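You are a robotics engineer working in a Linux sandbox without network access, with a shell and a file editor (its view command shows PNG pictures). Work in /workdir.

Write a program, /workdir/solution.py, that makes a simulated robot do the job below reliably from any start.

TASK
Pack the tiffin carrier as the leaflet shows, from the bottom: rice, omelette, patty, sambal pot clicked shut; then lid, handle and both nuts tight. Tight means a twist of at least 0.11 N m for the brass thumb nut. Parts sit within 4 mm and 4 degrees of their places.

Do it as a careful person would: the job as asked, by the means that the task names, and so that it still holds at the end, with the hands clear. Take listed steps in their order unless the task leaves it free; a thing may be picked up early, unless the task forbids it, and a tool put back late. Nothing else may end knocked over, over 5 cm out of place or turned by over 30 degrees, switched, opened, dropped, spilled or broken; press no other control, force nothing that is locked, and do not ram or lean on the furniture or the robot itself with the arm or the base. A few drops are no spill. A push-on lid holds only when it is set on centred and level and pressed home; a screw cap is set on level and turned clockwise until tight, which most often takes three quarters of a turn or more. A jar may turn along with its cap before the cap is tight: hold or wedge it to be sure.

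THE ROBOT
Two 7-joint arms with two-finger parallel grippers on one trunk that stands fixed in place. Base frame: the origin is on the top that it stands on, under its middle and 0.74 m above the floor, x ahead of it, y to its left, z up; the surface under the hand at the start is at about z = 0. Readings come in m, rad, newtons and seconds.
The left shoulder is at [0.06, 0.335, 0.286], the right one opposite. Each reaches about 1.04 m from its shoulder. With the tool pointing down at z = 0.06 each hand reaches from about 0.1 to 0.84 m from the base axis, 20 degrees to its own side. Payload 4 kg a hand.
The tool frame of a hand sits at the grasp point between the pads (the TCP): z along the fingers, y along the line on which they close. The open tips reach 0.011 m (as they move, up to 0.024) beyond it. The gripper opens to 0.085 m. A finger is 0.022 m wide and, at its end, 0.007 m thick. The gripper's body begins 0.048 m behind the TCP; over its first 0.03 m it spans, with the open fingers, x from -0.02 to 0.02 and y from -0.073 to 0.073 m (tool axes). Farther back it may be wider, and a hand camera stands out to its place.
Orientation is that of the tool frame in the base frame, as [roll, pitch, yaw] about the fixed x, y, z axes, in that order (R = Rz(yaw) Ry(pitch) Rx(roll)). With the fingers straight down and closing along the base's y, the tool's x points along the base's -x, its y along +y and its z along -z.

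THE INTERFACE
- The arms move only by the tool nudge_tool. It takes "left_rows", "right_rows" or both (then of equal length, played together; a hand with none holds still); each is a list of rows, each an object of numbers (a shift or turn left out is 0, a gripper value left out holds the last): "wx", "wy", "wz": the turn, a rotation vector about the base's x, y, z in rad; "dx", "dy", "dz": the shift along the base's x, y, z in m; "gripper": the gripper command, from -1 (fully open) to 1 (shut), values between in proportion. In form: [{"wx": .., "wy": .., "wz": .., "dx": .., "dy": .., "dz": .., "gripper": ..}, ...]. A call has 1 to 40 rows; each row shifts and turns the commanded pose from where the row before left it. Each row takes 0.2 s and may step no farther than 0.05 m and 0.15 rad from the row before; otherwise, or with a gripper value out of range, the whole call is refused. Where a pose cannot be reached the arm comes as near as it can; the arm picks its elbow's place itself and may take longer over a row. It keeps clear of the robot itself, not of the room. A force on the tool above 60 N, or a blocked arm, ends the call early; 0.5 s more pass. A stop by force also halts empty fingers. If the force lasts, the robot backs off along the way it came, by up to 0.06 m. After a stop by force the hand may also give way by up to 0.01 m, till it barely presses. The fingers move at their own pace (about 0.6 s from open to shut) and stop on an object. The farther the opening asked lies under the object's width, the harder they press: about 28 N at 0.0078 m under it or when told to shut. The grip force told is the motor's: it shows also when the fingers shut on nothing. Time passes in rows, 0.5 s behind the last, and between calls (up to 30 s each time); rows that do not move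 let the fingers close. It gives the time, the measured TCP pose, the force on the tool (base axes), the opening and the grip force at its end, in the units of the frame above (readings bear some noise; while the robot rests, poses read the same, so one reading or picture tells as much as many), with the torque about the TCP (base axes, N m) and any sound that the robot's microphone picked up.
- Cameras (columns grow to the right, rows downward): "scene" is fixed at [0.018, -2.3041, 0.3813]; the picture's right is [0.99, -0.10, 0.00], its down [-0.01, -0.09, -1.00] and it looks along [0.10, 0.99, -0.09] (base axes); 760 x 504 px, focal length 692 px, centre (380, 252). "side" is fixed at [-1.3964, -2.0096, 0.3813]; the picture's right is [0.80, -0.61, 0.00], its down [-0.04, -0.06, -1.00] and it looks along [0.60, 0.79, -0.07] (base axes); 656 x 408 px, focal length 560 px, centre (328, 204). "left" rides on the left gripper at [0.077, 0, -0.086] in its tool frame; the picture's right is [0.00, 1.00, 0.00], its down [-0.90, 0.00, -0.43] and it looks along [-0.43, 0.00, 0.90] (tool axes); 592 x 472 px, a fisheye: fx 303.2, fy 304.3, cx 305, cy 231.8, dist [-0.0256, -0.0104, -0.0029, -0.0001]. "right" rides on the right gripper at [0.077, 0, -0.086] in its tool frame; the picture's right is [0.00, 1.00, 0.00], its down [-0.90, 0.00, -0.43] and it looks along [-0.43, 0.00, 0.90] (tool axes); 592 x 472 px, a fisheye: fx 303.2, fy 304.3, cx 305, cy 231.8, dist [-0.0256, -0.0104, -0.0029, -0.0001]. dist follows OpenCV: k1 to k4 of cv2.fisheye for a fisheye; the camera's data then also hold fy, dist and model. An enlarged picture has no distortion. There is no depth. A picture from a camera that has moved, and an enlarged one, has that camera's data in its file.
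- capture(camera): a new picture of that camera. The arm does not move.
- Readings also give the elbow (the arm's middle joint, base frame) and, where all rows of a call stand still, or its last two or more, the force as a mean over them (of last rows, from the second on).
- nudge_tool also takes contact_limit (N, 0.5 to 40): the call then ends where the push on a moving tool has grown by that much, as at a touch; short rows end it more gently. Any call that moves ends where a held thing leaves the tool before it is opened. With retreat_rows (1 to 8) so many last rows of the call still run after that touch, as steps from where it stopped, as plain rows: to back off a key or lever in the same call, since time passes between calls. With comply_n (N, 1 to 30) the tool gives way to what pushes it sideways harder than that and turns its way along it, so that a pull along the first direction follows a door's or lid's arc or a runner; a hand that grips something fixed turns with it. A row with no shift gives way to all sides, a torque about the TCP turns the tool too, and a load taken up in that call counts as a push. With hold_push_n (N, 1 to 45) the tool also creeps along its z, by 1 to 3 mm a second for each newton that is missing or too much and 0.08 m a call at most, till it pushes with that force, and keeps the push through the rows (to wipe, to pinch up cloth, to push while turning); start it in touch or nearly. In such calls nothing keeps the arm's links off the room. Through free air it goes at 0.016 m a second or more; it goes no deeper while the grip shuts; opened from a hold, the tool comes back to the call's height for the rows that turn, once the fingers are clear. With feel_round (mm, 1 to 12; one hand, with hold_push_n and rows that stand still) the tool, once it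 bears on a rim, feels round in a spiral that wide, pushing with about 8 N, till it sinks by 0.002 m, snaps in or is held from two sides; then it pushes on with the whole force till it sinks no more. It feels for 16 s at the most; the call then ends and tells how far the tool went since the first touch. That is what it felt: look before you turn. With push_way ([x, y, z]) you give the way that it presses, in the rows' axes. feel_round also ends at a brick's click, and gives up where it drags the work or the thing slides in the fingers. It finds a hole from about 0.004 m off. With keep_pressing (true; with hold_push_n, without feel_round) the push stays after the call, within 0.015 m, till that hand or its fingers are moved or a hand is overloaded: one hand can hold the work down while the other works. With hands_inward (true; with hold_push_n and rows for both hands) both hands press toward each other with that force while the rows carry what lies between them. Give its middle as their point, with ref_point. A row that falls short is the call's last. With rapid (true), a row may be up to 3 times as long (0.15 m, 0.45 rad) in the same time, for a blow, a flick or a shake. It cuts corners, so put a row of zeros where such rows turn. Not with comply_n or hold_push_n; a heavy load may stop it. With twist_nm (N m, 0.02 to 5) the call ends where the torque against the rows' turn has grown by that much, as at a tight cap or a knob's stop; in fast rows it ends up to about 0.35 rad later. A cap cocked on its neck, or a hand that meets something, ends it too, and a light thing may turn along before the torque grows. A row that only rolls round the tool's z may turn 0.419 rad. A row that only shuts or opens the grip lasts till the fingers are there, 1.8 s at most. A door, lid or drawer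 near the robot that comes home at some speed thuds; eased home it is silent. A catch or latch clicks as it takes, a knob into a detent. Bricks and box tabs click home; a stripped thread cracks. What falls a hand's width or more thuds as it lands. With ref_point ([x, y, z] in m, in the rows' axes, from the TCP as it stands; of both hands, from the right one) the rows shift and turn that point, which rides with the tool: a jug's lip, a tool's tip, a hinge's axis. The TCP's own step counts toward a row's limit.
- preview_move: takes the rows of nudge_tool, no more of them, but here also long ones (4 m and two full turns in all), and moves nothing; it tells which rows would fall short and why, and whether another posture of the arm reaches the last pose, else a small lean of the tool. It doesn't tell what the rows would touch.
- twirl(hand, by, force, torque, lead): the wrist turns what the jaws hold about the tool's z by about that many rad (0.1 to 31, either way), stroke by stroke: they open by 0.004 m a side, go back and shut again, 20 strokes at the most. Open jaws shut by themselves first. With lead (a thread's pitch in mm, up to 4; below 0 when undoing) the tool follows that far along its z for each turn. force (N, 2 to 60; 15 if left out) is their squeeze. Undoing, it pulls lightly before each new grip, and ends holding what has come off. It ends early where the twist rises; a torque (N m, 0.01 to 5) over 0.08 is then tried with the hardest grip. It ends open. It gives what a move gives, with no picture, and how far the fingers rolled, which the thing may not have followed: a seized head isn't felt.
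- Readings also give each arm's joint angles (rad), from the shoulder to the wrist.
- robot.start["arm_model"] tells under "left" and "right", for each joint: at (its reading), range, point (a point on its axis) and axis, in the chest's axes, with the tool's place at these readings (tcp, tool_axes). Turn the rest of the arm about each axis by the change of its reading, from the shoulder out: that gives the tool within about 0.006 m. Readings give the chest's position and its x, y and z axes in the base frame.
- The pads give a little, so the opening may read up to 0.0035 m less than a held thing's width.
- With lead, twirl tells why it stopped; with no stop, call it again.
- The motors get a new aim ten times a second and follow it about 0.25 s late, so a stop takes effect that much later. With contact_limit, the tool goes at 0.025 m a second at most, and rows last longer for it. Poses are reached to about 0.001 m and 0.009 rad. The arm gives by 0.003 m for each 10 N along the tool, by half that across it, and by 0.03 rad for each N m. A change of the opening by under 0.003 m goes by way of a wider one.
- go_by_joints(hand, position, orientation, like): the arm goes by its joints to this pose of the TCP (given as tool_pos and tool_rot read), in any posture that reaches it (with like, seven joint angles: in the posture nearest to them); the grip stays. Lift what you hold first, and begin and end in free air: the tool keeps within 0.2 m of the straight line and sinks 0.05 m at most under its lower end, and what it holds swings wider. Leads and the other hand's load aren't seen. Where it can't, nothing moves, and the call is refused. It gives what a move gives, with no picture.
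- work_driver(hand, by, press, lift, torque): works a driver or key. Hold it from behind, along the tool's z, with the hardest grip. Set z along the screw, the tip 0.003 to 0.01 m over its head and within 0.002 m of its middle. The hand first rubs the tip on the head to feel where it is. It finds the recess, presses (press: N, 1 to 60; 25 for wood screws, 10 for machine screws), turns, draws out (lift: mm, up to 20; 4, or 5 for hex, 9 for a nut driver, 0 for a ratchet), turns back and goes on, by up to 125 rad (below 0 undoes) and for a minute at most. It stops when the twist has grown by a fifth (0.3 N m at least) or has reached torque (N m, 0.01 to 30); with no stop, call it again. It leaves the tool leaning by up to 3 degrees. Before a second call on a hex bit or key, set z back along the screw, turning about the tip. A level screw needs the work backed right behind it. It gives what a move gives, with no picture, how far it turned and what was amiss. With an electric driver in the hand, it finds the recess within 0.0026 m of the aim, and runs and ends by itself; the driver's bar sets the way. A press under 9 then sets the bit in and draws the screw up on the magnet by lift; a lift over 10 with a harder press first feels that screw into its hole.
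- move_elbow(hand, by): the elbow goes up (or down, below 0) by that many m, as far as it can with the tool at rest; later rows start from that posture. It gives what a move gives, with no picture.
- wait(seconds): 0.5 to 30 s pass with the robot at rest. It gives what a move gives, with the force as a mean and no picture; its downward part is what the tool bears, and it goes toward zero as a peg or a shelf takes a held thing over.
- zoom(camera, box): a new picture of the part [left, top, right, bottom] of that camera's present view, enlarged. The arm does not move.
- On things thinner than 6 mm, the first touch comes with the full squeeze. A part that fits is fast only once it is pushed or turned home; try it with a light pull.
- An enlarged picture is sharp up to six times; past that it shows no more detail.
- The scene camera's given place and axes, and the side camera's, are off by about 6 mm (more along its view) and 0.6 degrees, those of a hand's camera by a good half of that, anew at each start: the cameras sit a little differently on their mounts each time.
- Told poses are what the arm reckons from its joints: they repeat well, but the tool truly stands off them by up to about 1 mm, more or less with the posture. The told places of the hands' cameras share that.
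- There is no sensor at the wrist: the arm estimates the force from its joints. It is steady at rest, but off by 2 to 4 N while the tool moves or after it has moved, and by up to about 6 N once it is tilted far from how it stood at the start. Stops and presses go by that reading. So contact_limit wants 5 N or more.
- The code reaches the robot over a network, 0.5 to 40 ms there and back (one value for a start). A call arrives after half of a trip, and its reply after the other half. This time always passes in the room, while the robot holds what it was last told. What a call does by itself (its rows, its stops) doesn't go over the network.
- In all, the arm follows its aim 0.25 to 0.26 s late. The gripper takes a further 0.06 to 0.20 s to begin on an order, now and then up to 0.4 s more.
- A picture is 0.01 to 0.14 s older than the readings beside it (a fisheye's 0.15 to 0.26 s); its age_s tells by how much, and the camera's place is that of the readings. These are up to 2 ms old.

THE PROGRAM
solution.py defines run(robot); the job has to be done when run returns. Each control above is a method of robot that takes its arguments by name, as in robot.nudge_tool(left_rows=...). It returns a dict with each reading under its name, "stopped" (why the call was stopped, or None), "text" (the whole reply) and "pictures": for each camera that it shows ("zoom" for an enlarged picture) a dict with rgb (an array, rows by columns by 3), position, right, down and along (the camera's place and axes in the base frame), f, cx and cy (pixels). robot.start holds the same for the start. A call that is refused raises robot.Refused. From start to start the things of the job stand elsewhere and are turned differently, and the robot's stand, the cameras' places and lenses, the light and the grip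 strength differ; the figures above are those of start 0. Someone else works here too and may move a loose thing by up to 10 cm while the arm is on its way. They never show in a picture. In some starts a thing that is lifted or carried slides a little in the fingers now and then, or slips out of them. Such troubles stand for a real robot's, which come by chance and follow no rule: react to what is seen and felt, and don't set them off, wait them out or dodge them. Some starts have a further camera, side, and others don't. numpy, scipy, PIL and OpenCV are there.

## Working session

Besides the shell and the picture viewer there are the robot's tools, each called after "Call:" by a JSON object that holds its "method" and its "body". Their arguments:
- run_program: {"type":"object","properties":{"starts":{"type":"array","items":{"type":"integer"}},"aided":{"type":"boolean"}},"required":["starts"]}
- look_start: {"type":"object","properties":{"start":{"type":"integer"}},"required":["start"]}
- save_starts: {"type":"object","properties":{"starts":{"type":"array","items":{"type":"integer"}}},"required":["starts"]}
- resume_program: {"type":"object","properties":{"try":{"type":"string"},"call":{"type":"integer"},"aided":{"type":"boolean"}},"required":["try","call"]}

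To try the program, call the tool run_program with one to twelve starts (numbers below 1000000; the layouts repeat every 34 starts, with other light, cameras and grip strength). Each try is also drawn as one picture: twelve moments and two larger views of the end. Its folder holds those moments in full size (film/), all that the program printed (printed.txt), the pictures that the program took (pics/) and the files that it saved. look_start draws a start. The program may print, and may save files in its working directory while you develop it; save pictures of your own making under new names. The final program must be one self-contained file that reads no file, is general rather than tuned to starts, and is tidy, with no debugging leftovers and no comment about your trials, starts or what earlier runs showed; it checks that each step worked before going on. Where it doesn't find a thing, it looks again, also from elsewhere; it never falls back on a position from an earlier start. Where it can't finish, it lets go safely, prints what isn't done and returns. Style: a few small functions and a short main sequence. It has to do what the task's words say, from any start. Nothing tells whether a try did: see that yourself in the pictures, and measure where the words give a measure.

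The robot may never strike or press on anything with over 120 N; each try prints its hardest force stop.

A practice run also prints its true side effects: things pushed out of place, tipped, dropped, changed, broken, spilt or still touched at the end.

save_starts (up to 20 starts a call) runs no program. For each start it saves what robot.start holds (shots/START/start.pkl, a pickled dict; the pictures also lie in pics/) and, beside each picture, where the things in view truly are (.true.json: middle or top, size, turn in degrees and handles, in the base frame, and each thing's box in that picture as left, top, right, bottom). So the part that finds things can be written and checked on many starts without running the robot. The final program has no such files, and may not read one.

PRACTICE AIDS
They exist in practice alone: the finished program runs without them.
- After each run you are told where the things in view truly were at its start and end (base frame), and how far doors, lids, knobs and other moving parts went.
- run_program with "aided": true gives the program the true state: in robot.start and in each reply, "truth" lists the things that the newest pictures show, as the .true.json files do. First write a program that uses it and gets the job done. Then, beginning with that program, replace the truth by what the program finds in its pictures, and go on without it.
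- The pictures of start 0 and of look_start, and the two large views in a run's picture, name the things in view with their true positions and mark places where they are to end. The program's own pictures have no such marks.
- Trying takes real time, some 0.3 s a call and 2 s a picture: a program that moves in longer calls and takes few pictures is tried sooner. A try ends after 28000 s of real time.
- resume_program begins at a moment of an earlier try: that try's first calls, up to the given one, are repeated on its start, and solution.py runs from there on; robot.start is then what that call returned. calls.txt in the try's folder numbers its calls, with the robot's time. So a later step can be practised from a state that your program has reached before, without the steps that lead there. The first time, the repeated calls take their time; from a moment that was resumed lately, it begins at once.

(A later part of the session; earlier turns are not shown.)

```bash
cd /workdir; wc -l src/*.py; cat src/10_geom.py src/20_hand.py src/30_view.py
```

```text
   99 src/10_geom.py
   32 src/20_hand.py
  225 src/30_view.py
  156 src/40_arm.py
  173 src/50_parts.py
  252 src/60_scene.py
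  204 src/70_plan.py
  135 src/75_handle.py
  335 src/80_job.py
 1611 total
from dataclasses import dataclass, replace
from functools import cached_property
from typing import Callable

import cv2
import numpy as np
from scipy.ndimage import gaussian_filter1d
from scipy.optimize import linear_sum_assignment
from scipy.spatial import KDTree
from scipy.spatial.distance import cdist
from scipy.spatial.transform import Rotation

MM = 0.001
UP = np.array([0.0, 0.0, 1.0])
HANDS = ("left", "right")


class Trouble(Exception):
    """A step did not work out."""


class Missing(Trouble):
    """A close look or a grip did not find what was expected."""


class OutOfReach(Missing):
    """No hand can take hold of a part where it seems to be."""


class Refusal(Trouble):
    """The robot turned a call down and did not move."""


# ---------------------------------------------------------------- poses (4 x 4)

def unit(v):
    return v / (np.linalg.norm(v, axis=-1, keepdims=True) + 1e-12)


def pose(position=(0, 0, 0), rotation=None):
    out = np.eye(4)
    out[:3, 3] = position
    if rotation is not None:
        out[:3, :3] = rotation
    return out


def shift(x=0.0, y=0.0, z=0.0):
    return pose((x, y, z))


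def turn(x=0.0, y=0.0, z=0.0):
    return pose(rotation=Rotation.from_rotvec((x, y, z)).as_matrix())


def inverse(frame):
    return pose(-frame[:3, 3] @ frame[:3, :3], frame[:3, :3].T)


def apply(frame, points):
    return np.asarray(points) @ frame[:3, :3].T + frame[:3, 3]


def heading(frame):
    return np.arctan2(frame[1, 0], frame[0, 0])


def lean(frame):
    return np.arccos(min(1.0, abs(frame[2, 2])))


def is_upside_down(frame):
    return frame[2, 2] < 0


def upright(frame):
    return pose(frame[:3, 3]) @ turn(z=heading(frame))


def gap(a, b):
    """Level distance between two poses."""
    return np.linalg.norm(a[:2, 3] - b[:2, 3])


def difference(goal, start):
    """Shift and rotation vector from one pose to another, in base axes."""
    spin = Rotation.from_matrix(goal[:3, :3] @ start[:3, :3].T).as_rotvec()
    return np.r_[goal[:3, 3] - start[:3, 3], spin]


def at_height(frame, height):
    return shift(z=height - frame[2, 3]) @ frame


FINGERS_DOWN = turn(y=np.pi)


def plumb(tool):
    return upright(tool @ FINGERS_DOWN) @ FINGERS_DOWN


# ---------------------------------------------------------------- the hand's shape

OPEN = 0.0852


def tip_reach(width):
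    """How far the fingertips stand beyond the TCP at this opening."""
    return np.sqrt(0.0575 ** 2 - (width / 2 - 0.0057) ** 2) - 0.0329


def hand_boxes(width):
    """Fingers, links, body, wrist, camera, its bracket and the plug as boxes (low, high corner) in the tool frame."""
    half, tip = width / 2 / MM, tip_reach(width) / MM
    span = max(half + 32, 64)
    finger = [(11, half + 7, tip), (8, half + 12.5, tip - 9), (14, half + 20, tip - 39), (20, span, tip - 44)]
    boxes = [[(-x, half, tip - 75), (x, y, z)] for x, y, z in finger]
    boxes += [[(-x, -y, tip - 75), (x, -half, z)] for x, y, z in finger]
    boxes += [[(-20, -span, -100), (20, span, -53)],
              [(-38, -38, -310), (38, 38, -72)],
              [(30, -13, -135), (98, 13, -86)],
              [(30, -46, -175), (78, 46, -136)],
              [(-54, -14, -124), (-30, 14, -82)]]
    return np.array(boxes) * MM


def clearance(tool, boxes, points):
    """The least distance from boxes that ride with the tool to these points."""
    points = apply(inverse(tool), points)
    points = points[np.all(np.abs(points[:, :2]) < 0.2, axis=1)][:, None]
    return np.linalg.norm(np.maximum(np.maximum(boxes[:, 0] - points, points - boxes[:, 1]), 0), axis=2).min(initial=1)


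# ---------------------------------------------------------------- pictures and edge fitting

def to_pixels(lens, camera, points):
    """Pixel coordinates of base-frame points, for a fisheye or an enlarged picture."""
    x, y, z = np.moveaxis(apply(inverse(camera), points), -1, 0)
    if "dist" in lens:
        radius = np.hypot(x, y) + 1e-9
        angle = np.arctan2(radius, z)
        scale = angle * np.polyval([*lens["dist"][::-1], 1], angle ** 2) / radius
    else:
        scale = 1 / np.maximum(z, 1e-3)
    return np.stack([lens["cx"] + lens["f"] * x * scale,
                     lens["cy"] + lens.get("fy", lens["f"]) * y * scale], -1)


@dataclass
class View:
    """A picture of a hand's camera, with the boxes (tool frame) that block its sight."""
    picture: dict
    camera: np.ndarray
    tool: np.ndarray
    screens: np.ndarray

    @property
    def eye(self):
        return self.camera[:3, 3]

    @cached_property
    def tones(self):
        return np.log(self.picture["rgb"].astype(np.float32) + 12)

    def colours(self, points):
        """Logarithms of the colours at these points."""
        pixels = (to_pixels(self.picture, self.camera, points) - 0.5).astype(np.float32)
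        found = cv2.remap(self.tones, pixels.reshape(len(points), -1, 2), None, cv2.INTER_LINEAR,
                          borderMode=cv2.BORDER_REPLICATE)
        return found.reshape(*pixels.shape[:-1], 3)

    def shows(self, points):
        """Which points are inside the picture and not hidden by the hand."""
        pixels = to_pixels(self.picture, self.camera, points)
        size = np.array(self.picture["rgb"].shape[1::-1])
        seen = np.all((pixels > 3) & (pixels < size - 3), axis=-1)
        if "dist" in self.picture:
            seen &= unit(points - self.eye) @ self.camera[:3, 2] > 0.56
        eye = apply(inverse(self.tool), self.eye)
        ray = apply(inverse(self.tool), points[seen]) - eye + 1e-9
        clear = np.ones(len(ray), bool)
        for low, high in self.screens:
            near, far = (low - 0.7 * MM - eye) / ray, (high + 0.7 * MM - eye) / ray
            enter, leave = np.minimum(near, far).max(-1), np.maximum(near, far).min(-1)
            clear &= (enter > leave) | (enter > 1) | (leave < 0)
        seen[seen] = clear
        return seen

    def smoothed(self, point, size):
        """The view without the detail under this size at a point."""
        pixels = int(size * self.picture["f"] / np.linalg.norm(point - self.eye)) | 1
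        return replace(self, picture=dict(self.picture, rgb=cv2.medianBlur(self.picture["rgb"], pixels)))


# An outline is a function of the eye's place that returns rows of visible edge points:
# x, y, z, the edge's direction, and how far the surface bulges out to its right. All in mm.

def line(start, end, count, bulge=0.0):
    points = np.linspace(start, end, count)
    return np.c_[points, np.tile(unit(points[-1] - points[0]), (count, 1)), np.full(count, bulge)]


def circle(radius, z, count, x=0.0, bulge=0.0):
    angle = np.arange(count) * 2 * np.pi / count
    cos, sin, zero = np.cos(angle), np.sin(angle), np.zeros(count)
    return np.c_[x + radius * cos, radius * sin, z + zero, -sin, cos, zero, bulge + zero]


def tube(edges):
    """Both sides of a wire that runs along these edge points."""
    return np.vstack([edges, edges * (1, 1, 1, -1, -1, -1, 1)])


def facing(eye, edges, slope):
    """Whether a face at a circle, its normal this many degrees above level, is turned to the eye."""
    outward = np.cross(edges[:, 3:6], UP)
    normal = outward * np.cos(np.radians(slope)) + UP * np.sin(np.radians(slope))
    return np.sum(normal * (eye - edges[:, :3]), axis=1) > 0


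def corner(eye, edges, low, high):
    """The part of a circle that shows as an edge, between faces of these two slopes."""
    below, above = facing(eye, edges, low), facing(eye, edges, high)
    edges[below & ~above, 3:6] *= -1
    return edges[(below ^ above) | (below & above & (edges[:, 6] == 0))]


def flanks(eye, radius, bottom, top, count, x=0.0):
    """The two outline lines of an upright cylinder."""
    distance = np.hypot(eye[0] - x, eye[1])
    if distance < 1.2 * radius:
        return np.zeros((0, 7))
    toward, half = np.arctan2(eye[1], eye[0] - x), np.arccos(radius / distance)
    rows = []
    for angle, ends in ((toward + half, (bottom, top)), (toward - half, (top, bottom))):
        foot = (x + radius * np.cos(angle), radius * np.sin(angle))
        rows.append(line((*foot, ends[0]), (*foot, ends[1]), count))
    return np.vstack(rows)


def drum(eye, radius, bottom, top, rounding=0.0):
    """The edges of a short cylinder."""
    upper = circle(radius - rounding, top - rounding, 48, bulge=rounding)
    lower = circle(radius - rounding, bottom + rounding, 48, bulge=rounding)
    return np.vstack([corner(eye, upper, 0, 90), corner(eye, lower, -90, 0),
                      flanks(eye, radius, bottom + rounding + 1, top - rounding - 1, 3)])


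def not_behind(eye, edges, radius, bottom, top):
    """Drops edge points that an upright cylinder round the origin hides."""
    along = edges[:, None, :3] + np.linspace(0.005, 0.7, 60)[:, None] * (eye - edges[:, None, :3])
    inside = (np.hypot(along[..., 0], along[..., 1]) < radius) & (along[..., 2] > bottom) & (along[..., 2] < top)
    return edges[~inside.any(axis=1)]


def edge_points(view, outline, place):
    """The visible points of an outline in the base frame, with their directions and normals."""
    edges = outline(apply(inverse(place), view.eye) / MM)
    points, along = apply(place, edges[:, :3] * MM), edges[:, 3:6] @ place[:3, :3].T
    normal = unit(np.cross(points - view.eye, along))
    points = points + edges[:, 6:] * MM * normal
    seen = view.shows(points)
    return points[seen], along[seen], normal[seen]


def edge_offsets(view, outline, place, reach):
    """Outline points, their normals, and the offset and strength of the nearest edge in the picture."""
    points, along, normal = edge_points(view, outline, place)
    if not len(points):
        return np.zeros((0, 8))
    pixel = np.linalg.norm(points - view.eye, axis=1).mean() / view.picture["f"]
    step = max(reach / 12, pixel / 2)
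    offsets = np.arange(-28, 29) * step
    grid = (points[:, None, None] + offsets[:, None, None] * normal[:, None, None]
            + np.array([-3, 0, 3])[:, None] * step * along[:, None, None])
    profile = view.colours(grid).mean(axis=2)
    slope = np.linalg.norm(gaussian_filter1d(profile, 1.6, axis=1, order=1, mode="nearest"), axis=2) * 4
    left, mid, right = slope[:, :-2], slope[:, 1:-1], slope[:, 2:]
    merit = np.sqrt(mid) * np.exp(-0.5 * (offsets[1:-1] / reach) ** 2) * ((mid >= left) & (mid > right))
    best = np.arange(len(points)), merit.argmax(axis=1)
    vertex = 0.5 * (left - right)[best] / np.minimum((left - 2 * mid + right)[best], -1e-9)
    offset = offsets[1:-1][best[1]] + step * np.clip(vertex, -1, 1)
    return np.c_[points, normal, offset, mid[best] ** 2 / (mid[best] ** 2 + 0.07 ** 2)]


def fit(views, outline, guess, slack, reaches):
    """Moves an outline onto the edges in the views; returns its pose and the share of it that is borne out.

    slack is how far the guess may be off (mm and degrees, own axes); reaches are the search widths in mm.
    """
    place, slack = guess, np.array(slack) * np.repeat([MM, np.pi / 180], 3) + 1e-7
    for reach in np.array(reaches) * MM:
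        found = np.vstack([edge_offsets(view, outline, place, reach) for view in views])
        if len(found) < 8:
            return guess, 0.0
        points, normal = apply(inverse(place), found[:, :3]), found[:, 3:6] @ place[:3, :3]
        offset, strength = found[:, 6], found[:, 7]
        jacobian, step = np.c_[normal, np.cross(points, normal)], np.zeros(6)
        prior = difference(inverse(place) @ guess, np.eye(4))
        for spread in np.array([1.0, 0.7, 0.5, 0.35, 0.25]) * reach:
            weight = strength / (1 + ((offset - jacobian @ step) / spread) ** 2) ** 2 / reach ** 2
            step = np.linalg.solve(jacobian.T * weight @ jacobian + np.diag(slack ** -2.0),
                                   jacobian.T * weight @ offset + prior / slack ** 2)
        place = place @ shift(*step[:3]) @ turn(*step[3:])
    return place, np.mean(strength * np.exp(-((offset - jacobian @ step) / (0.6 * reach)) ** 2))


def lattice(spans, step):
    """Shifts (m) that fill a box of these half sizes (mm)."""
    axes = [np.arange(-(span // size), span // size + 1) * size for span, size in zip(spans, np.broadcast_to(step, 3))]
    return np.stack(np.meshgrid(*axes), axis=-1).reshape(-1, 3) * MM


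def slide(views, outline, guess, shifts, blur):
    """For each shift of a guess, how well the outline then runs along edges rather than over texture."""
    match = [np.zeros((len(shifts), 1))]
    for view in views:
        points, along, normal = edge_points(view, outline, guess)
        if len(points):
            moved = points + shifts[:, None]
            across, lengthwise = (np.sum((view.colours(moved + step) - view.colours(moved - step)) ** 2, axis=2)
                                  for step in (blur * normal, blur * along))
            match.append(across / (across + 3 * lengthwise + 0.12 ** 2))
    return np.hstack(match).mean(axis=1)


def best(results):
    return max(results, key=lambda result: result[1])


def peak(values):
    return np.unravel_index(values.argmax(), values.shape)


def search(views, outline, guesses, shifts, slack, reaches, tries=8):
    """Slides each guess about, then fits the most promising distinct places."""
    reach = reaches[0] * MM
    match = np.array([slide(views, outline, guess, shifts, 0.6 * reach) for guess in guesses])
    results = []
    for _ in range(tries):
        which, where = peak(match)
        results.append(fit(views, outline, pose(shifts[where]) @ guesses[which], slack, reaches))
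        match[which, np.linalg.norm(shifts - shifts[where], axis=1) < 1.5 * reach] = 0
    return best(results)


def pad_outline(eye):
    """The edges of both open finger pads in the tool frame."""
    rows = []
    for side in (1, -1):
        face, back, outer = side * 42.45, side * 44.03, side * 49.07
        rows += [line((10.9, back, -24), (10.9, back, 4), 10), line((10.9, outer, -24), (10.9, outer, -4), 10),
                 line((-10.9, face, -24), (-10.9, face, 4), 10), line((-7, face, 11.3), (7, face, 11.3), 6),
                 line((-9, face, -25.92), (9, face, -25.92), 6)]
        rows += [line((10.9, back + side, z), (10.9, outer - side, z), 6) for z in (-25.92, 8.04)]
    return np.vstack(rows)
```

```bash
cd /workdir; cat src/40_arm.py src/50_parts.py
```

```text
# ---------------------------------------------------------------- one arm

UPPER_ARM, FOREARM, WRIST, LONGEST = 0.4208, 0.3143, 0.31, 0.71
GRAIN = np.repeat([MM, np.radians(0.5)], 3)


def camera_pose(picture):
    axes = np.stack([picture["right"], picture["down"], picture["along"]], axis=1)
    return pose(picture["position"], Rotation.from_matrix(axes).as_matrix())


def skeleton(shoulder, tool):
    """Points along the post, upper arm, forearm and wrist of an arm with its elbow up."""
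    wrist = apply(tool, (0, 0, -WRIST))
    span, ahead = np.linalg.norm(wrist - shoulder), unit(wrist - shoulder)
    along = (span ** 2 + UPPER_ARM ** 2 - FOREARM ** 2) / (2 * span)
    elbow = shoulder + along * ahead + np.sqrt(max(UPPER_ARM ** 2 - along ** 2, 0)) * unit(UP - ahead[2] * ahead)
    joints = np.array([shoulder * (1, 1, 0), shoulder, elbow, wrist, apply(tool, (0, 0, -0.08))])
    return np.linspace(joints[:-1], joints[1:], 16, axis=1)


class Arm:
    def __init__(self, robot, hand):
        self.robot, self.hand, self.readings, self.sounds = robot, hand, robot.start, ""
        self.side = 1 if hand == "left" else -1
        model = robot.start["arm_model"][hand]
        self.shoulder = np.add(robot.start["chest position"], model["point"][1])
        self.limits = np.array(model["range"]) + (0.08, -0.08)
        self.lens = robot.start["pictures"][hand]
        self.mount = inverse(self.tool) @ camera_pose(self.lens)

    def reading(self, name):
        return self.readings[f"{self.hand}_{name}"]

    @property
    def tool(self):
        return pose(self.reading("tool_pos"), Rotation.from_euler("xyz", self.reading("tool_rot")).as_matrix())

    @property
    def width(self):
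        return self.reading("width")

    @property
    def is_holding(self):
        return self.reading("grip_force") > 0.8 and self.width > 0.0015

    def act(self, control, may_stop=False, **arguments):
        """Runs a control that gives readings; returns why it was stopped, where that may happen."""
        try:
            self.readings = getattr(self.robot, control)(**arguments)
        except self.robot.Refused as refusal:
            raise Refusal(f"{control} was refused: {refusal}") from refusal
        self.sounds += str(self.readings.get("heard", ""))
        if self.readings["stopped"] and not may_stop:
            raise Trouble(self.readings["stopped"])
        return self.readings["stopped"]

    def wrist(self, tool):
        """The way from the shoulder to the wrist."""
        return apply(tool, (0, 0, -WRIST)) - self.shoulder

    def posture(self, goal):
        """Joint angles for a tool pose with the elbow straight up, or None if there are none."""
        wrist = self.wrist(goal)
        span, bearing = np.linalg.norm(wrist), self.bearing(goal)
        if not 0.26 < span < LONGEST:
            return None
        bend = np.arccos((span ** 2 - UPPER_ARM ** 2 - FOREARM ** 2) / (2 * UPPER_ARM * FOREARM))
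        lift = np.arccos(wrist[2] / span) - np.arcsin(FOREARM * np.sin(bend) / span)
        rest = (inverse(turn(z=bearing) @ turn(y=lift + bend)) @ goal @ turn(z=np.pi))[:3, :3]
        swivel, pitch, roll = Rotation.from_matrix(rest).as_euler("ZYZ")
        joints = np.array([-self.side * bearing, lift, 0, bend, self.side * swivel, pitch, self.side * roll])
        return joints if np.all((joints > self.limits[:, 0]) & (joints < self.limits[:, 1])) else None

    def bearing(self, tool):
        return np.arctan2(*self.wrist(tool)[1::-1])

    def swing(self, goal):
        """Goes by the joints, or else in a straight line; for free air only."""
        joints = self.posture(goal)
        if joints is None:
            raise Trouble(f"the {self.hand} arm does not reach there")
        try:
            self.act("go_by_joints", hand=self.hand, position=goal[:3, 3].tolist(), like=joints.tolist(),
                     orientation=Rotation.from_matrix(goal[:3, :3]).as_euler("xyz").tolist())
        except Refusal:
            self.move(goal)

    def nudge(self, step, count=1, width=None, rest=0, **options):
        row = dict(zip(("dx", "dy", "dz", "wx", "wy", "wz"), (np.asarray(step) / count).tolist()))
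        if width is not None:
            row["gripper"] = float(np.clip(1 - 2 * width / OPEN, -1, 1))
        return self.act("nudge_tool", **{f"{self.hand}_rows": [row] * count + [{"dx": 0.0}] * rest}, **options)

    def move(self, goal, pace=0.03, **options):
        """Goes in a straight line, by pace metres a row; returns why it was stopped, where that may happen."""
        for _ in range(2):
            step = difference(goal, self.tool)
            if np.all(abs(step) < GRAIN):
                return None
            rows = max(np.linalg.norm(step[:3]) / pace, np.linalg.norm(step[3:]) / 0.1)
            stop = self.nudge(step, int(min(np.ceil(rows), 38)), **options)
            if stop or np.all(abs(difference(goal, self.tool)) < 6 * GRAIN):
                return stop
        raise Trouble(f"the {self.hand} arm fell short")

    def feel(self, goal, pace=0.005):
        """Goes slowly toward a pose until something is in the way."""
        return self.move(goal, pace, contact_limit=9, may_stop=True)

    def settle(self, goal):
        """Takes out what is left of the distance to a pose, in the arm's smallest steps."""
        for _ in range(3):
            left = difference(goal, self.tool) / GRAIN
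            steps = np.fix(left + 0.4 * np.sign(left))
            if not steps.any():
                return
            self.nudge(steps * GRAIN, 1 + int(np.abs(steps).max() // 10), rest=1)

    def roll_to(self, angle):
        """Turns the hand about its own axis, to this angle of the last joint."""
        by = angle - self.side * self.reading("joint angles")[6]
        self.nudge(np.r_[0, 0, 0, by * self.tool[:3, 2]], 1 + int(abs(by) / 0.14))

    def set_grip(self, width):
        self.nudge(np.zeros(6), width=width, rest=2, may_stop=True)
        for _ in range(2):
            if abs(self.width - width) > 0.0015 and self.reading("grip_force") < 1:
                self.nudge(np.zeros(6), width=width, rest=2, may_stop=True)

    def view(self, picture):
        return View(picture, self.tool @ self.mount, self.tool, hand_boxes(self.width)[:10])

    def look(self, point=None, radius=None):
        """A view of the hand's camera: all of it, or enlarged round a ball of this radius."""
        self.act("wait", seconds=0.5)
        camera = self.tool @ self.mount
        half = np.inf if point is None else self.lens["f"] * radius / np.linalg.norm(point - camera[:3, 3])
        if half > 150:
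            return self.view(self.robot.capture(camera=self.hand)["pictures"][self.hand])
        half, size = max(half, 30), np.array(self.lens["rgb"].shape[1::-1])
        middle = np.clip(to_pixels(self.lens, camera, point), half + 1, size - half - 1)
        box = np.r_[middle - half, middle + half].astype(int).tolist()
        return self.view(self.robot.zoom(camera=self.hand, box=box)["pictures"]["zoom"])

    def calibrate(self):
        """Finds the camera's true place on the hand from the open finger pads."""
        views = [replace(self.look(apply(self.tool, (0, side * 0.046, -0.006)), 0.03), screens=()) for side in (1, -1)]
        shifts = lattice((11, 11, 16), (1, 1, 2)) @ views[0].camera[:3, :3].T
        place, score = search(views, pad_outline, [self.tool], shifts, (6, 6, 6, 1.5, 1.5, 1.5),
                              (1.2, 1, 0.8, 0.6, 0.5, 0.4, 0.3, 0.3))
        if score < 0.5:
            raise Trouble(f"the {self.hand} camera does not show its fingers")
        self.mount = inverse(place) @ self.tool @ self.mount


# ---------------------------------------------------------------- the parts (mm; origin: middle of the foot)

ROD_X, ROD_TOP, TIN_INSIDE, TIN_FLOOR = 66.0, 222.0, 49.5, 4.5


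def tin_outline(eye):
    rows = [tube(circle(53.6, 44.9, 60, bulge=1.22)), corner(eye, circle(51.3, 5.4, 72, bulge=2.8), -90, 0)]
    for x in (ROD_X, -ROD_X):
        top, foot = circle(8.9, 37.7, 32, x), circle(8.9, 32.9, 32, x)
        hole_top, hole_foot = circle(4.5, 37.7, 32, x), circle(4.5, 34.1, 32, x)
        ring = np.vstack([top[~facing(eye, top, -10)], foot[facing(eye, foot, -10)]])
        ear = [ring[abs(ring[:, 0]) > 61], hole_top[facing(eye, hole_top, -20)], hole_foot[~facing(eye, hole_foot, 20)]]
        rows.append(not_behind(eye, np.vstack(ear), 55, 0, 46))
    return np.vstack(rows)


def lid_outline(eye):
    outer, inner, foot = circle(26.9, 23, 36), circle(24.2, 23, 36), circle(26.9, 11.7, 36)
    return np.vstack([not_behind(eye, tube(circle(54.5, 6.1, 60, bulge=1.1)), 27, 10, 23),
                      outer[~facing(eye, outer, 0)], inner[facing(eye, inner, 0)], foot[facing(eye, foot, 0)]])


def rice_outline(eye):
    profile = np.array([(27.8, 0), (28.7, 3), (28.6, 11), (27, 20), (25.1, 25), (21.5, 28), (8, 30.5)])
    slopes = np.r_[-90, np.degrees(np.arctan2(-np.diff(profile[:, 0]), np.diff(profile[:, 1]))), 90]
    return np.vstack([corner(eye, circle(radius, z, 60, bulge=0.01 * (z > 0)), below, above)
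                      for (radius, z), below, above in zip(profile, slopes, slopes[1:])])


def pot_outline(eye):
    ends = [circle(20.5, 22.7, 36), circle(17.4, 23.2, 36)] if eye[2] > 0 else [circle(22, 0, 36)]
    return np.vstack([not_behind(eye, drum(eye, 24, 1.5, 16.4), 20.3, 17.5, 23), *ends])


def pot_lid_outline(eye):
    if eye[2] > 0:
        return drum(eye, 24, 0, 11, 0.8)
    rim, floor = circle(20.9, 1, 48), circle(20.9, 7.5, 48)
    return np.vstack([drum(eye, 24.1, 0, 10), rim[facing(eye, rim, 0)], floor[~facing(eye, floor, 0)]])


def nut_outline(eye):
    rows = [drum(eye, 12.7, 4.5, 16), not_behind(eye, drum(eye, 7.7, 0.5, 4.5), 12.7, 4.5, 16)]
    return np.vstack(rows + [circle(3.7, 16, 16)] * int(eye[2] > 40) + [circle(3.1, 0.8, 24)] * int(eye[2] < -40))


def handle_outline(eye):
    rows = [tube(line((-18, 0, 46.3), (18, 0, 46.3), 6, bulge=2.9))]
    for side in (1, -1):
        rows += [line((-76, side * 11.85, 11.5), (76, side * 11.85, 11.5), 40),
                 line((side * 79.75, -10, 11.5), (side * 79.75, 10, 11.5), 10)]
        if eye[2] > 0.9 * abs(eye[0] - side * ROD_X):
            rows.append(circle(4.4, 12, 12, side * ROD_X))
    return np.vstack(rows)


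def tip_outline(eye):
    """The threaded end of a rod, with the origin at its very top."""
    return np.vstack([circle(2, 0, 24), corner(eye, circle(2.95, -1.5, 24, bulge=0.01), 0, 45), flanks(eye, 3, -12, -2, 8)])


def frame_outline(eye):
    rods = [flanks(eye, 2.7, 30, ROD_TOP, 16, x) for x in (ROD_X, -ROD_X)]
    lugs = [line((side * 60, y, 6), (side * 75, y, 6), 5) for side in (1, -1) for y in (10.5, -10.5)]
    return np.vstack([circle(56, 9, 48), *rods, *lugs])


def hue(centre, width, strength):
    """A test of how much colours (lightness, red over green, green over blue) are of a hue."""
    def likeness(colours):
        angle = np.degrees(np.arctan2(colours[..., 2], colours[..., 1]))
        vivid = np.clip(2 * np.hypot(colours[..., 1], colours[..., 2]) / strength - 1, 0, 1)
        return vivid * np.exp(-0.5 * ((angle - centre) / width) ** 2)
    return likeness


def white(colours):
    return 0.7 * colours[..., 0] - 0.42 * np.hypot(colours[..., 1], colours[..., 2])


def grey(colours):
    return np.clip(1.2 - 1.5 * np.hypot(colours[..., 1], colours[..., 2]), 0, 1)


def rings(*sizes, x=0.0):
    """Surface points on circles of (radius, height)."""
    return np.vstack([circle(radius, z, int(radius / 1.5) + 4, x)[:, :3] for radius, z in sizes]) * MM


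def at_rods(*sizes):
    return np.vstack([rings(*sizes, x=x) for x in (ROD_X, -ROD_X)])


@dataclass(frozen=True, eq=False)
class Kind:
    name: str
    radius: float
    height: float
    outline: Callable
    likeness: Callable
    cloud: np.ndarray
    span: float = 0.0       # width between the pads
    tips: float = 0.0       # height of the fingertips over the foot
    length: float = 0.0     # half the straight stretch of a long part
    holes: float = None     # height at which the rods enter it
    proof: float = 0.4      # share of its outline that a close look has to bear out
    is_round: bool = True
    is_soft: bool = False

    @property
    def flip(self):
        """Turns a pose of the part upside down where it stands."""
        return shift(z=self.height * MM) @ turn(x=np.pi)


def food(name, radius, height, likeness, span):
    return Kind(name, radius, height, lambda eye: drum(eye, radius, 0, height, 3), likeness,
                rings((radius, 0), (radius, height)), span, 3, is_soft=True)


GREEN, YELLOW = hue(147, 35, 0.8), hue(82, 12, 1.9)
FRAME = Kind("frame", 56, ROD_TOP, frame_outline, grey,
             np.vstack([rings((56, 0), (56, 9)), at_rods(*[(3, z) for z in range(2, 223, 20)])]), is_round=False)
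TIN = Kind("tin", 55, 46, tin_outline, GREEN,
           np.vstack([rings((50, 0), (55, 23), (55, 46), (51.5, 46)), at_rods((9, 38))]), 3.6, 20,
           holes=34, is_round=False)
LID = Kind("lid", 55.5, 23, lid_outline, GREEN, rings((54, 0), (55.5, 7), (27, 23)), 53.8, 14, proof=0.55)
HANDLE = Kind("handle", 12, 49, handle_outline, hue(38, 12, 1.2),
              np.vstack([lattice((80, 12, 0), 4) + UP * z for z in (0, 0.012)] + [lattice((30, 0, 0), 5) + UP * 0.049]),
              24, 3, length=68, holes=0, proof=0.32, is_round=False)
RICE = replace(food("rice", 28.2, 31, white, 56.5), outline=rice_outline)
OMELETTE = food("omelette", 27.9, 16.7, YELLOW, 55.7)
PATTY = food("patty", 25.85, 20.7, hue(54, 10, 1.6), 51.7)
POT = Kind("sambal pot", 24, 24, pot_outline, hue(18, 14, 1.7), rings((24, 0), (24, 17), (20.5, 24)), 48, 6)
POT_LID = Kind("pot lid", 24, 11, pot_lid_outline, white, rings((24, 0), (24, 11)), 48, 2.5, proof=0.6)
NUT = Kind("nut", 12.7, 16, nut_outline, YELLOW, rings((7.5, 0), (12.7, 4.5), (12.7, 16)), 25.3, 4, holes=0)
FILLINGS = (RICE, OMELETTE, PATTY, POT, POT_LID)
SMALL = (*FILLINGS, NUT)
TWO_FACED = (RICE, POT, POT_LID, NUT)       # small parts whose underside differs from their top

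# The parts from the bottom up, each with its seat: along the line of the rods, and over the frame's foot.
ORDER = [(TIN, 0, 4.5), (RICE, 0, 9), (TIN, 0, 46.5), (OMELETTE, 0, 51), (TIN, 0, 88.5), (PATTY, 0, 93), (TIN, 0, 130.5),
         (POT, 0, 135), (POT_LID, 0, 152), (LID, 0, 173), (HANDLE, 0, 196), (NUT, ROD_X, 215), (NUT, -ROD_X, 215)]


def either_way_up(kind, places):
    return places + [place @ kind.flip for place in places if kind in TWO_FACED and lean(place) < 1]


def down_the_thread(place):
    """The heights at which a nut may be, from just set on to tight."""
    return [shift(z=-depth) @ place for depth in (0, 0.003, 0.006)]


@dataclass(eq=False)
class Part:
    kind: Kind
    place: np.ndarray
    has_fallen: bool = False

    @property
    def middle(self):
        return apply(self.place, UP * self.kind.height * MM / 2)

    @property
    def cloud(self):
        return apply(self.place, self.kind.cloud)

    @property
    def size(self):
        return np.linalg.norm(self.cloud - self.middle, axis=1).max()
```

```bash
cd /workdir; cat src/60_scene.py
```

```text
# ---------------------------------------------------------------- the worktop seen from above

CELL, CHART_LEVEL = 0.0025, 0.02
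GRID = np.stack(np.meshgrid(np.arange(-0.1, 0.8, CELL), np.arange(-1.0, 1.0, CELL), 0.0, indexing="ij"), -1)[:, :, 0]
BOARD_TOP, BOARD_HALF, WORKTOP_HALF = 0.008, np.array([0.16, 0.45]), np.array([0.385, 0.635])
POSTS = [rings(*[(55, z) for z in range(0, 361, 30)]) + (x, y, 0) for x, y in ((0.06, 0.335), (0.06, -0.335), (0, 0))]
LEAFLET = np.linspace((-0.0965, 0, 0), (0.056, 0, 0.265), 25)[:, None] + lattice((0, 210, 0), 15)


def from_above(view, height):
    """The view redrawn on a level plane: log colours, and where they are seen."""
    points = GRID + UP * height
    return view.colours(points), view.shows(points)


def board_outline(eye):
    x, y = BOARD_HALF / MM
    return np.vstack([edge for side in (1, -1) for edge in (
        line((side * x, -y, 8), (side * x, y, 8), 60), line((-x, side * y, 8), (x, side * y, 8), 30))])


def leaflet_outline(eye):
    sides = [line((-96.5, y, 2), (55, y, 264), 20) for y in (-210, 210)]
    return np.vstack([line((-96.5, -210, 2), (-96.5, 210, 2), 40), *sides])


def find_board(views):
    """The beige board is warmer in colour than the worktop round it."""
    def band(margin):
        offsets = np.abs(np.mgrid[-70:71, -186:187].transpose(1, 2, 0)) * CELL
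        return np.all(offsets < BOARD_HALF + margin, axis=-1).astype(np.float32)

    response = 0
    for view in views:
        colours, seen = from_above(view, BOARD_TOP)
        warmth = colours[..., 0] - colours[..., 2]
        warmth = np.clip(warmth, *np.percentile(warmth[seen], (20, 70)))
        warmth = np.where(seen, (warmth - warmth[seen].mean()) / warmth[seen].std(), 0).astype(np.float32)
        response += cv2.filter2D(warmth, -1, 2 * band(0) - band(0.014) - band(-0.014), borderType=cv2.BORDER_CONSTANT)
    middle = pose(GRID[peak(response)])
    return best(fit(views, board_outline, middle @ turn(z=angle), (15, 15, 0, 0, 0, 3), (12, 8, 5, 4, 3))
                for angle in (-0.04, 0, 0.04))[0]


def find_leaflet(views, board):
    guesses = [board @ shift(0.29) @ turn(z=angle) for angle in (-0.04, 0, 0.04)]
    return search(views, leaflet_outline, guesses, lattice((20, 120, 0), 5), (10, 10, 0, 0, 0, 3), (6, 5, 4, 3), 4)[0]


def chart(views, board, screens):
    """The views joined into one map of lightness and two tints, scaled by the worktop's and the board's colours."""
    local = np.abs(apply(inverse(board), GRID)[..., :2])
    on_board, on_worktop = np.all(local < BOARD_HALF, axis=-1), np.all(local < WORKTOP_HALF - 0.01, axis=-1)
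    total = weights = 0
    for view in views:
        colours, seen = from_above(view, CHART_LEVEL)
        seen = (seen & on_worktop).astype(np.uint8)
        for points in screens:
            stretch = (view.eye[2] - CHART_LEVEL) / np.maximum(view.eye[2] - points[:, 2:], 0.03)
            cells = (view.eye + (points - view.eye) * stretch - GRID[0, 0])[:, 1::-1] / CELL
            cv2.fillConvexPoly(seen, cv2.convexHull(cells.astype(np.int32)), 0)
        if min(seen[on_board].sum(), seen[~on_board].sum()) < 300:
            continue
        colours -= np.median(colours[(seen > 0) & ~on_board], axis=0)
        beige = np.median(colours[(seen > 0) & on_board], axis=0)
        steepness = view.eye[2] / np.linalg.norm(GRID - view.eye, axis=-1)
        weight = np.minimum(cv2.distanceTransform(seen, cv2.DIST_L2, 3) / 10, 1) ** 2 * steepness ** 20
        total += weight[..., None] * (colours - beige[1]) / max(beige[0] - beige[2], 0.1)
        weights += weight
    if np.isscalar(weights):
        return np.full(GRID.shape, np.nan)
    return total / np.where(weights > 0, weights, np.nan)[..., None] @ np.array([[0, 1, 0], [1, -1, 1], [0, 0, -1]])


def blobs(colours, kind):
    """For each cell of a chart, how much it is like the middle of such a part, and the part's heading."""
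    likeness = np.nan_to_num(kind.likeness(colours)).astype(np.float32)
    x, y = np.mgrid[-40:41, -40:41] * CELL / MM
    headings, sectors = (np.arange(12) * np.pi / 12, 2) if kind.length else ([0.0], 6)
    responses = []
    for angle in headings:
        along, across = x * np.cos(angle) + y * np.sin(angle), y * np.cos(angle) - x * np.sin(angle)
        outside = np.hypot(along - np.clip(along, -kind.length, kind.length), across) - kind.radius
        sector = np.arctan2(across, along) % (2 * np.pi) // (2 * np.pi / sectors)
        steps = []
        for index in range(sectors):
            inner, outer = ((sector == index) & (abs(outside - middle) < 5) for middle in (-7, 8))
            steps.append(cv2.filter2D(likeness, -1, inner / inner.sum() - outer / outer.sum()))
        responses.append(np.mean(steps, axis=0) / 2 + np.min(steps, axis=0) / 2)
    return np.max(responses, axis=0), np.take(headings, np.argmax(responses, axis=0))


class Scene:
    """What is known of the worktop and of the things on it."""

    def __init__(self, board):
        self.board, self.leaflet = board, None
        self.frame, self.loose, self.stack = None, [], []
        self.mishaps, self.misses = [], []      # tool poses where a step failed; parts that were not where they seemed

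    @property
    def to_pack(self):
        return [kind for kind, _, _ in ORDER[len(self.stack):]]

    @property
    def seat(self):
        """Where the next part belongs; a filling goes in the middle of what it rests on."""
        kind, x, z = ORDER[len(self.stack)]
        middle = self.stack[-1].place[:2, 3] if kind in FILLINGS else (x * MM, 0)
        return self.frame.place @ shift(*middle, z * MM)

    def is_on_carrier(self, part):
        return gap(part.place, self.frame.place) < 0.075

    def tin_round(self, part):
        """The loose tin that a part has fallen into, or None."""
        tins = (tin for tin in self.loose if tin.kind is TIN and gap(tin.place, part.place) < 0.04)
        return next(tins, None) if part.kind in SMALL else None

    def is_hemmed_in(self, part):
        return self.is_on_carrier(part) or self.tin_round(part) is not None

    def add_to_stack(self, part):
        self.loose.remove(part)
        self.stack.append(Part(part.kind, inverse(self.frame.place) @ part.place))
        self.mishaps, self.misses = [], []

    def take_from_stack(self):
        top = self.stack.pop()
        self.loose.append(Part(top.kind, self.frame.place @ top.place))
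        return self.loose[-1]

    def ground(self, points, margin=0.0):
        local = np.abs(apply(inverse(self.board), points)[..., :2])
        return BOARD_TOP * np.all(local < BOARD_HALF + margin, axis=-1)

    def berth(self, side):
        """Where the hand of this side waits while the other one works."""
        spot = apply(self.board, (0, side * 0.485, 0.38))
        return spot if side > 0 else np.minimum(spot, (1, -0.62, 1))

    def fixtures(self):
        return [apply(self.leaflet, LEAFLET.reshape(-1, 3)), *POSTS]

    def carrier(self):
        return np.vstack([self.frame.cloud] + [apply(self.frame.place, part.cloud) for part in self.stack])

    def lying(self, kind, middle, yaw, tilt=0.0, toward=UP):
        """The pose of a part that rests on the ground, tilted toward a level direction."""
        axis = tilt * np.cross(UP, toward)
        place = pose(middle) @ turn(*axis) @ turn(z=yaw) @ shift(z=-kind.height * MM / 2)
        points = apply(place, kind.cloud)
        return shift(z=np.max(self.ground(points, -MM) - points[:, 2])) @ place

    def resting(self, kind, middle, yaw, doubt=0.0):
        """The ways in which a part may rest here: flat, or tipped over the board's edge."""
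        local = apply(inverse(self.board), middle)[:2]
        beyond = np.abs(local) - BOARD_HALF
        outward = np.sign(local) * (np.maximum(beyond, 0) if beyond.max() > 0 else beyond == beyond.max())
        outward = self.board[:3, :2] @ unit(outward)
        overhang = np.linalg.norm(np.maximum(beyond, 0)) + min(beyond.max(), 0)
        foot = kind.cloud[kind.cloud[:, 2] == 0]
        extent = np.max(foot @ turn(z=yaw)[:3, :3].T @ outward)
        places = []
        for over in sorted({overhang - doubt, overhang, overhang + doubt}, key=lambda value: abs(value - overhang)):
            tilt = np.arctan2(BOARD_TOP, over + extent) if 0 < over < extent else 0.0
            places.append(self.lying(kind, middle + (over - overhang) * outward, yaw, tilt, outward))
        return places

    def postures(self, part):
        """The ways in which a part may lie near the place where it was seen."""
        kind, places, is_loose = part.kind, [], not self.is_hemmed_in(part)
        if tin := self.tin_round(part):
            places.append(tin.place @ shift(*apply(inverse(tin.place), part.middle)[:2], TIN_FLOOR * MM))
        for place in self.resting(kind, part.middle, heading(part.place), 0.003) * is_loose + [part.place]:
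            if all(abs(lean(place) - lean(other)) > 0.02 for other in places):
                places.append(place)
        if kind in SMALL and is_loose:
            places += [self.lying(kind, part.middle, 0, tilt, turn(z=angle)[:3, 0])
                       for tilt in (0.4, 0.85, np.pi / 2) for angle in np.arange(18) * np.pi / 9]
        return [place @ turn(z=angle) for place in either_way_up(kind, places) for angle in np.arange(-2, 3) * 0.035
                if angle == 0 or not kind.is_round]

    def rod_tips(self):
        """The rod that the next seat lies on, or else both."""
        offset = ORDER[len(self.stack)][1]
        return apply(self.frame.place, [(x * MM, 0, ROD_TOP * MM) for x in ([offset] if offset else [ROD_X, -ROD_X])])

    def follow(self, expected, seen):
        """Moves the frame so that one or two of its points come to where they were seen."""
        before, after = ((tips[-1] - tips[0])[:2] @ (1, 1j) for tips in (expected, seen))
        angle = np.angle(after / before) if len(seen) > 1 else 0.0
        self.frame.place = (shift(*np.mean(seen, axis=0)[:2]) @ turn(z=angle)
                            @ shift(*-np.mean(expected, axis=0)[:2]) @ self.frame.place)

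    def recognise(self, kind, views, middle, yaw):
        """Fits a part's outline to wide views near a spot."""
        yaws = [yaw] if kind.is_round else yaw + (np.arange(-2, 3) if kind.length else np.arange(36)) * np.pi / 36
        guesses = [self.resting(kind, middle, angle)[0] for angle in yaws]
        views = sorted(views, key=lambda view: np.linalg.norm(view.eye - middle))[:2]
        span = 8 + kind.radius / 5
        return search(views, kind.outline, guesses, lattice((span, span, 0), 2.5),
                      (6, 6, 1, 1, 1, 0 if kind.is_round else 4), (3, 2.5, 2.5), tries=3)

    def find_carrier(self, views):
        """Finds the packed frame again, by its rods and the uppermost wide part."""
        top = [part for part in self.stack if part.kind in (TIN, LID, HANDLE)][-1]
        level = top.place[2, 3] / MM

        def outline(eye):
            rods = [flanks(eye, 2.7, min(level + top.kind.height, ROD_TOP - 20), ROD_TOP, 16, x) for x in (ROD_X, -ROD_X)]
            return np.vstack([top.kind.outline(eye - UP * level) + (0, 0, level, 0, 0, 0, 0), *rods])

        views = sorted(views, key=lambda view: gap(view.camera, self.frame.place))[:2]
        if fit(views, outline, self.frame.place, (2, 2, 0, 0, 0, 1), (3, 2.5, 2))[1] > 0.4:
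            return self.frame.place
        place, score = search(views, outline, [self.frame.place @ turn(z=0.07 * step) for step in range(-8, 9)],
                              lattice((110, 110, 0), 3), (6, 6, 0, 0, 0, 4), (3, 2.5, 2), tries=10)
        return place if score > 0.4 else self.frame.place

    def candidates(self, kinds, responses):
        """Pairs of a kind and a cell of the chart where it may be; the part in turn may have fallen into a tin."""
        free, in_tins, cells = np.ones(GRID.shape[:2], bool), np.zeros(GRID.shape[:2], bool), []
        for kind in kinds + [kind for kind in kinds if kind.likeness is white]:
            response, headings = responses[kind]
            cell = peak(response * free)
            if response[cell] > 0.2:
                cells.append(cell)
                local = apply(inverse(pose(GRID[cell]) @ turn(z=headings[cell])), GRID) / MM
                distance = np.hypot(np.maximum(abs(local[..., 0]) - kind.length, 0), local[..., 1])
                free &= distance > kind.radius + 11
                in_tins |= (distance < 38) & (kind is TIN)
        pairs = [(kind, cell) for kind in responses for cell in cells]
        pairs += [(kind, peak(responses[kind][0] * in_tins)) for kind in self.to_pack[:1] if kind in SMALL]
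        return [(kind, cell) for kind, cell in pairs if responses[kind][0][cell] > 0.2]

    def find(self, kinds, views):
        """The parts of these kinds (the bigger ones first) that the views show."""
        colours = chart(views, self.board, self.fixtures() + ([self.carrier()] if self.stack else []))
        responses = {kind: blobs(colours, kind) for kind in set(kinds)}
        for miss in self.misses:
            if miss.kind in responses:
                responses[miss.kind][0][np.linalg.norm((GRID - miss.middle)[..., :2], axis=-1) < 0.02] -= 0.15
        fits = {(kind, cell): self.recognise(kind, views, GRID[cell], responses[kind][1][cell])
                for kind, cell in self.candidates(kinds, responses)}
        cells = sorted({cell for _, cell in fits})
        merits = np.array([[min(responses[kind][0][cell], 0.6) + fits[kind, cell][1] if (kind, cell) in fits else 0
                            for cell in cells] for kind in kinds])
        return [Part(kinds[row], fits[kinds[row], cells[column]][0])
                for row, column in zip(*linear_sum_assignment(merits, maximize=True)) if merits[row, column] > 0.5]
```

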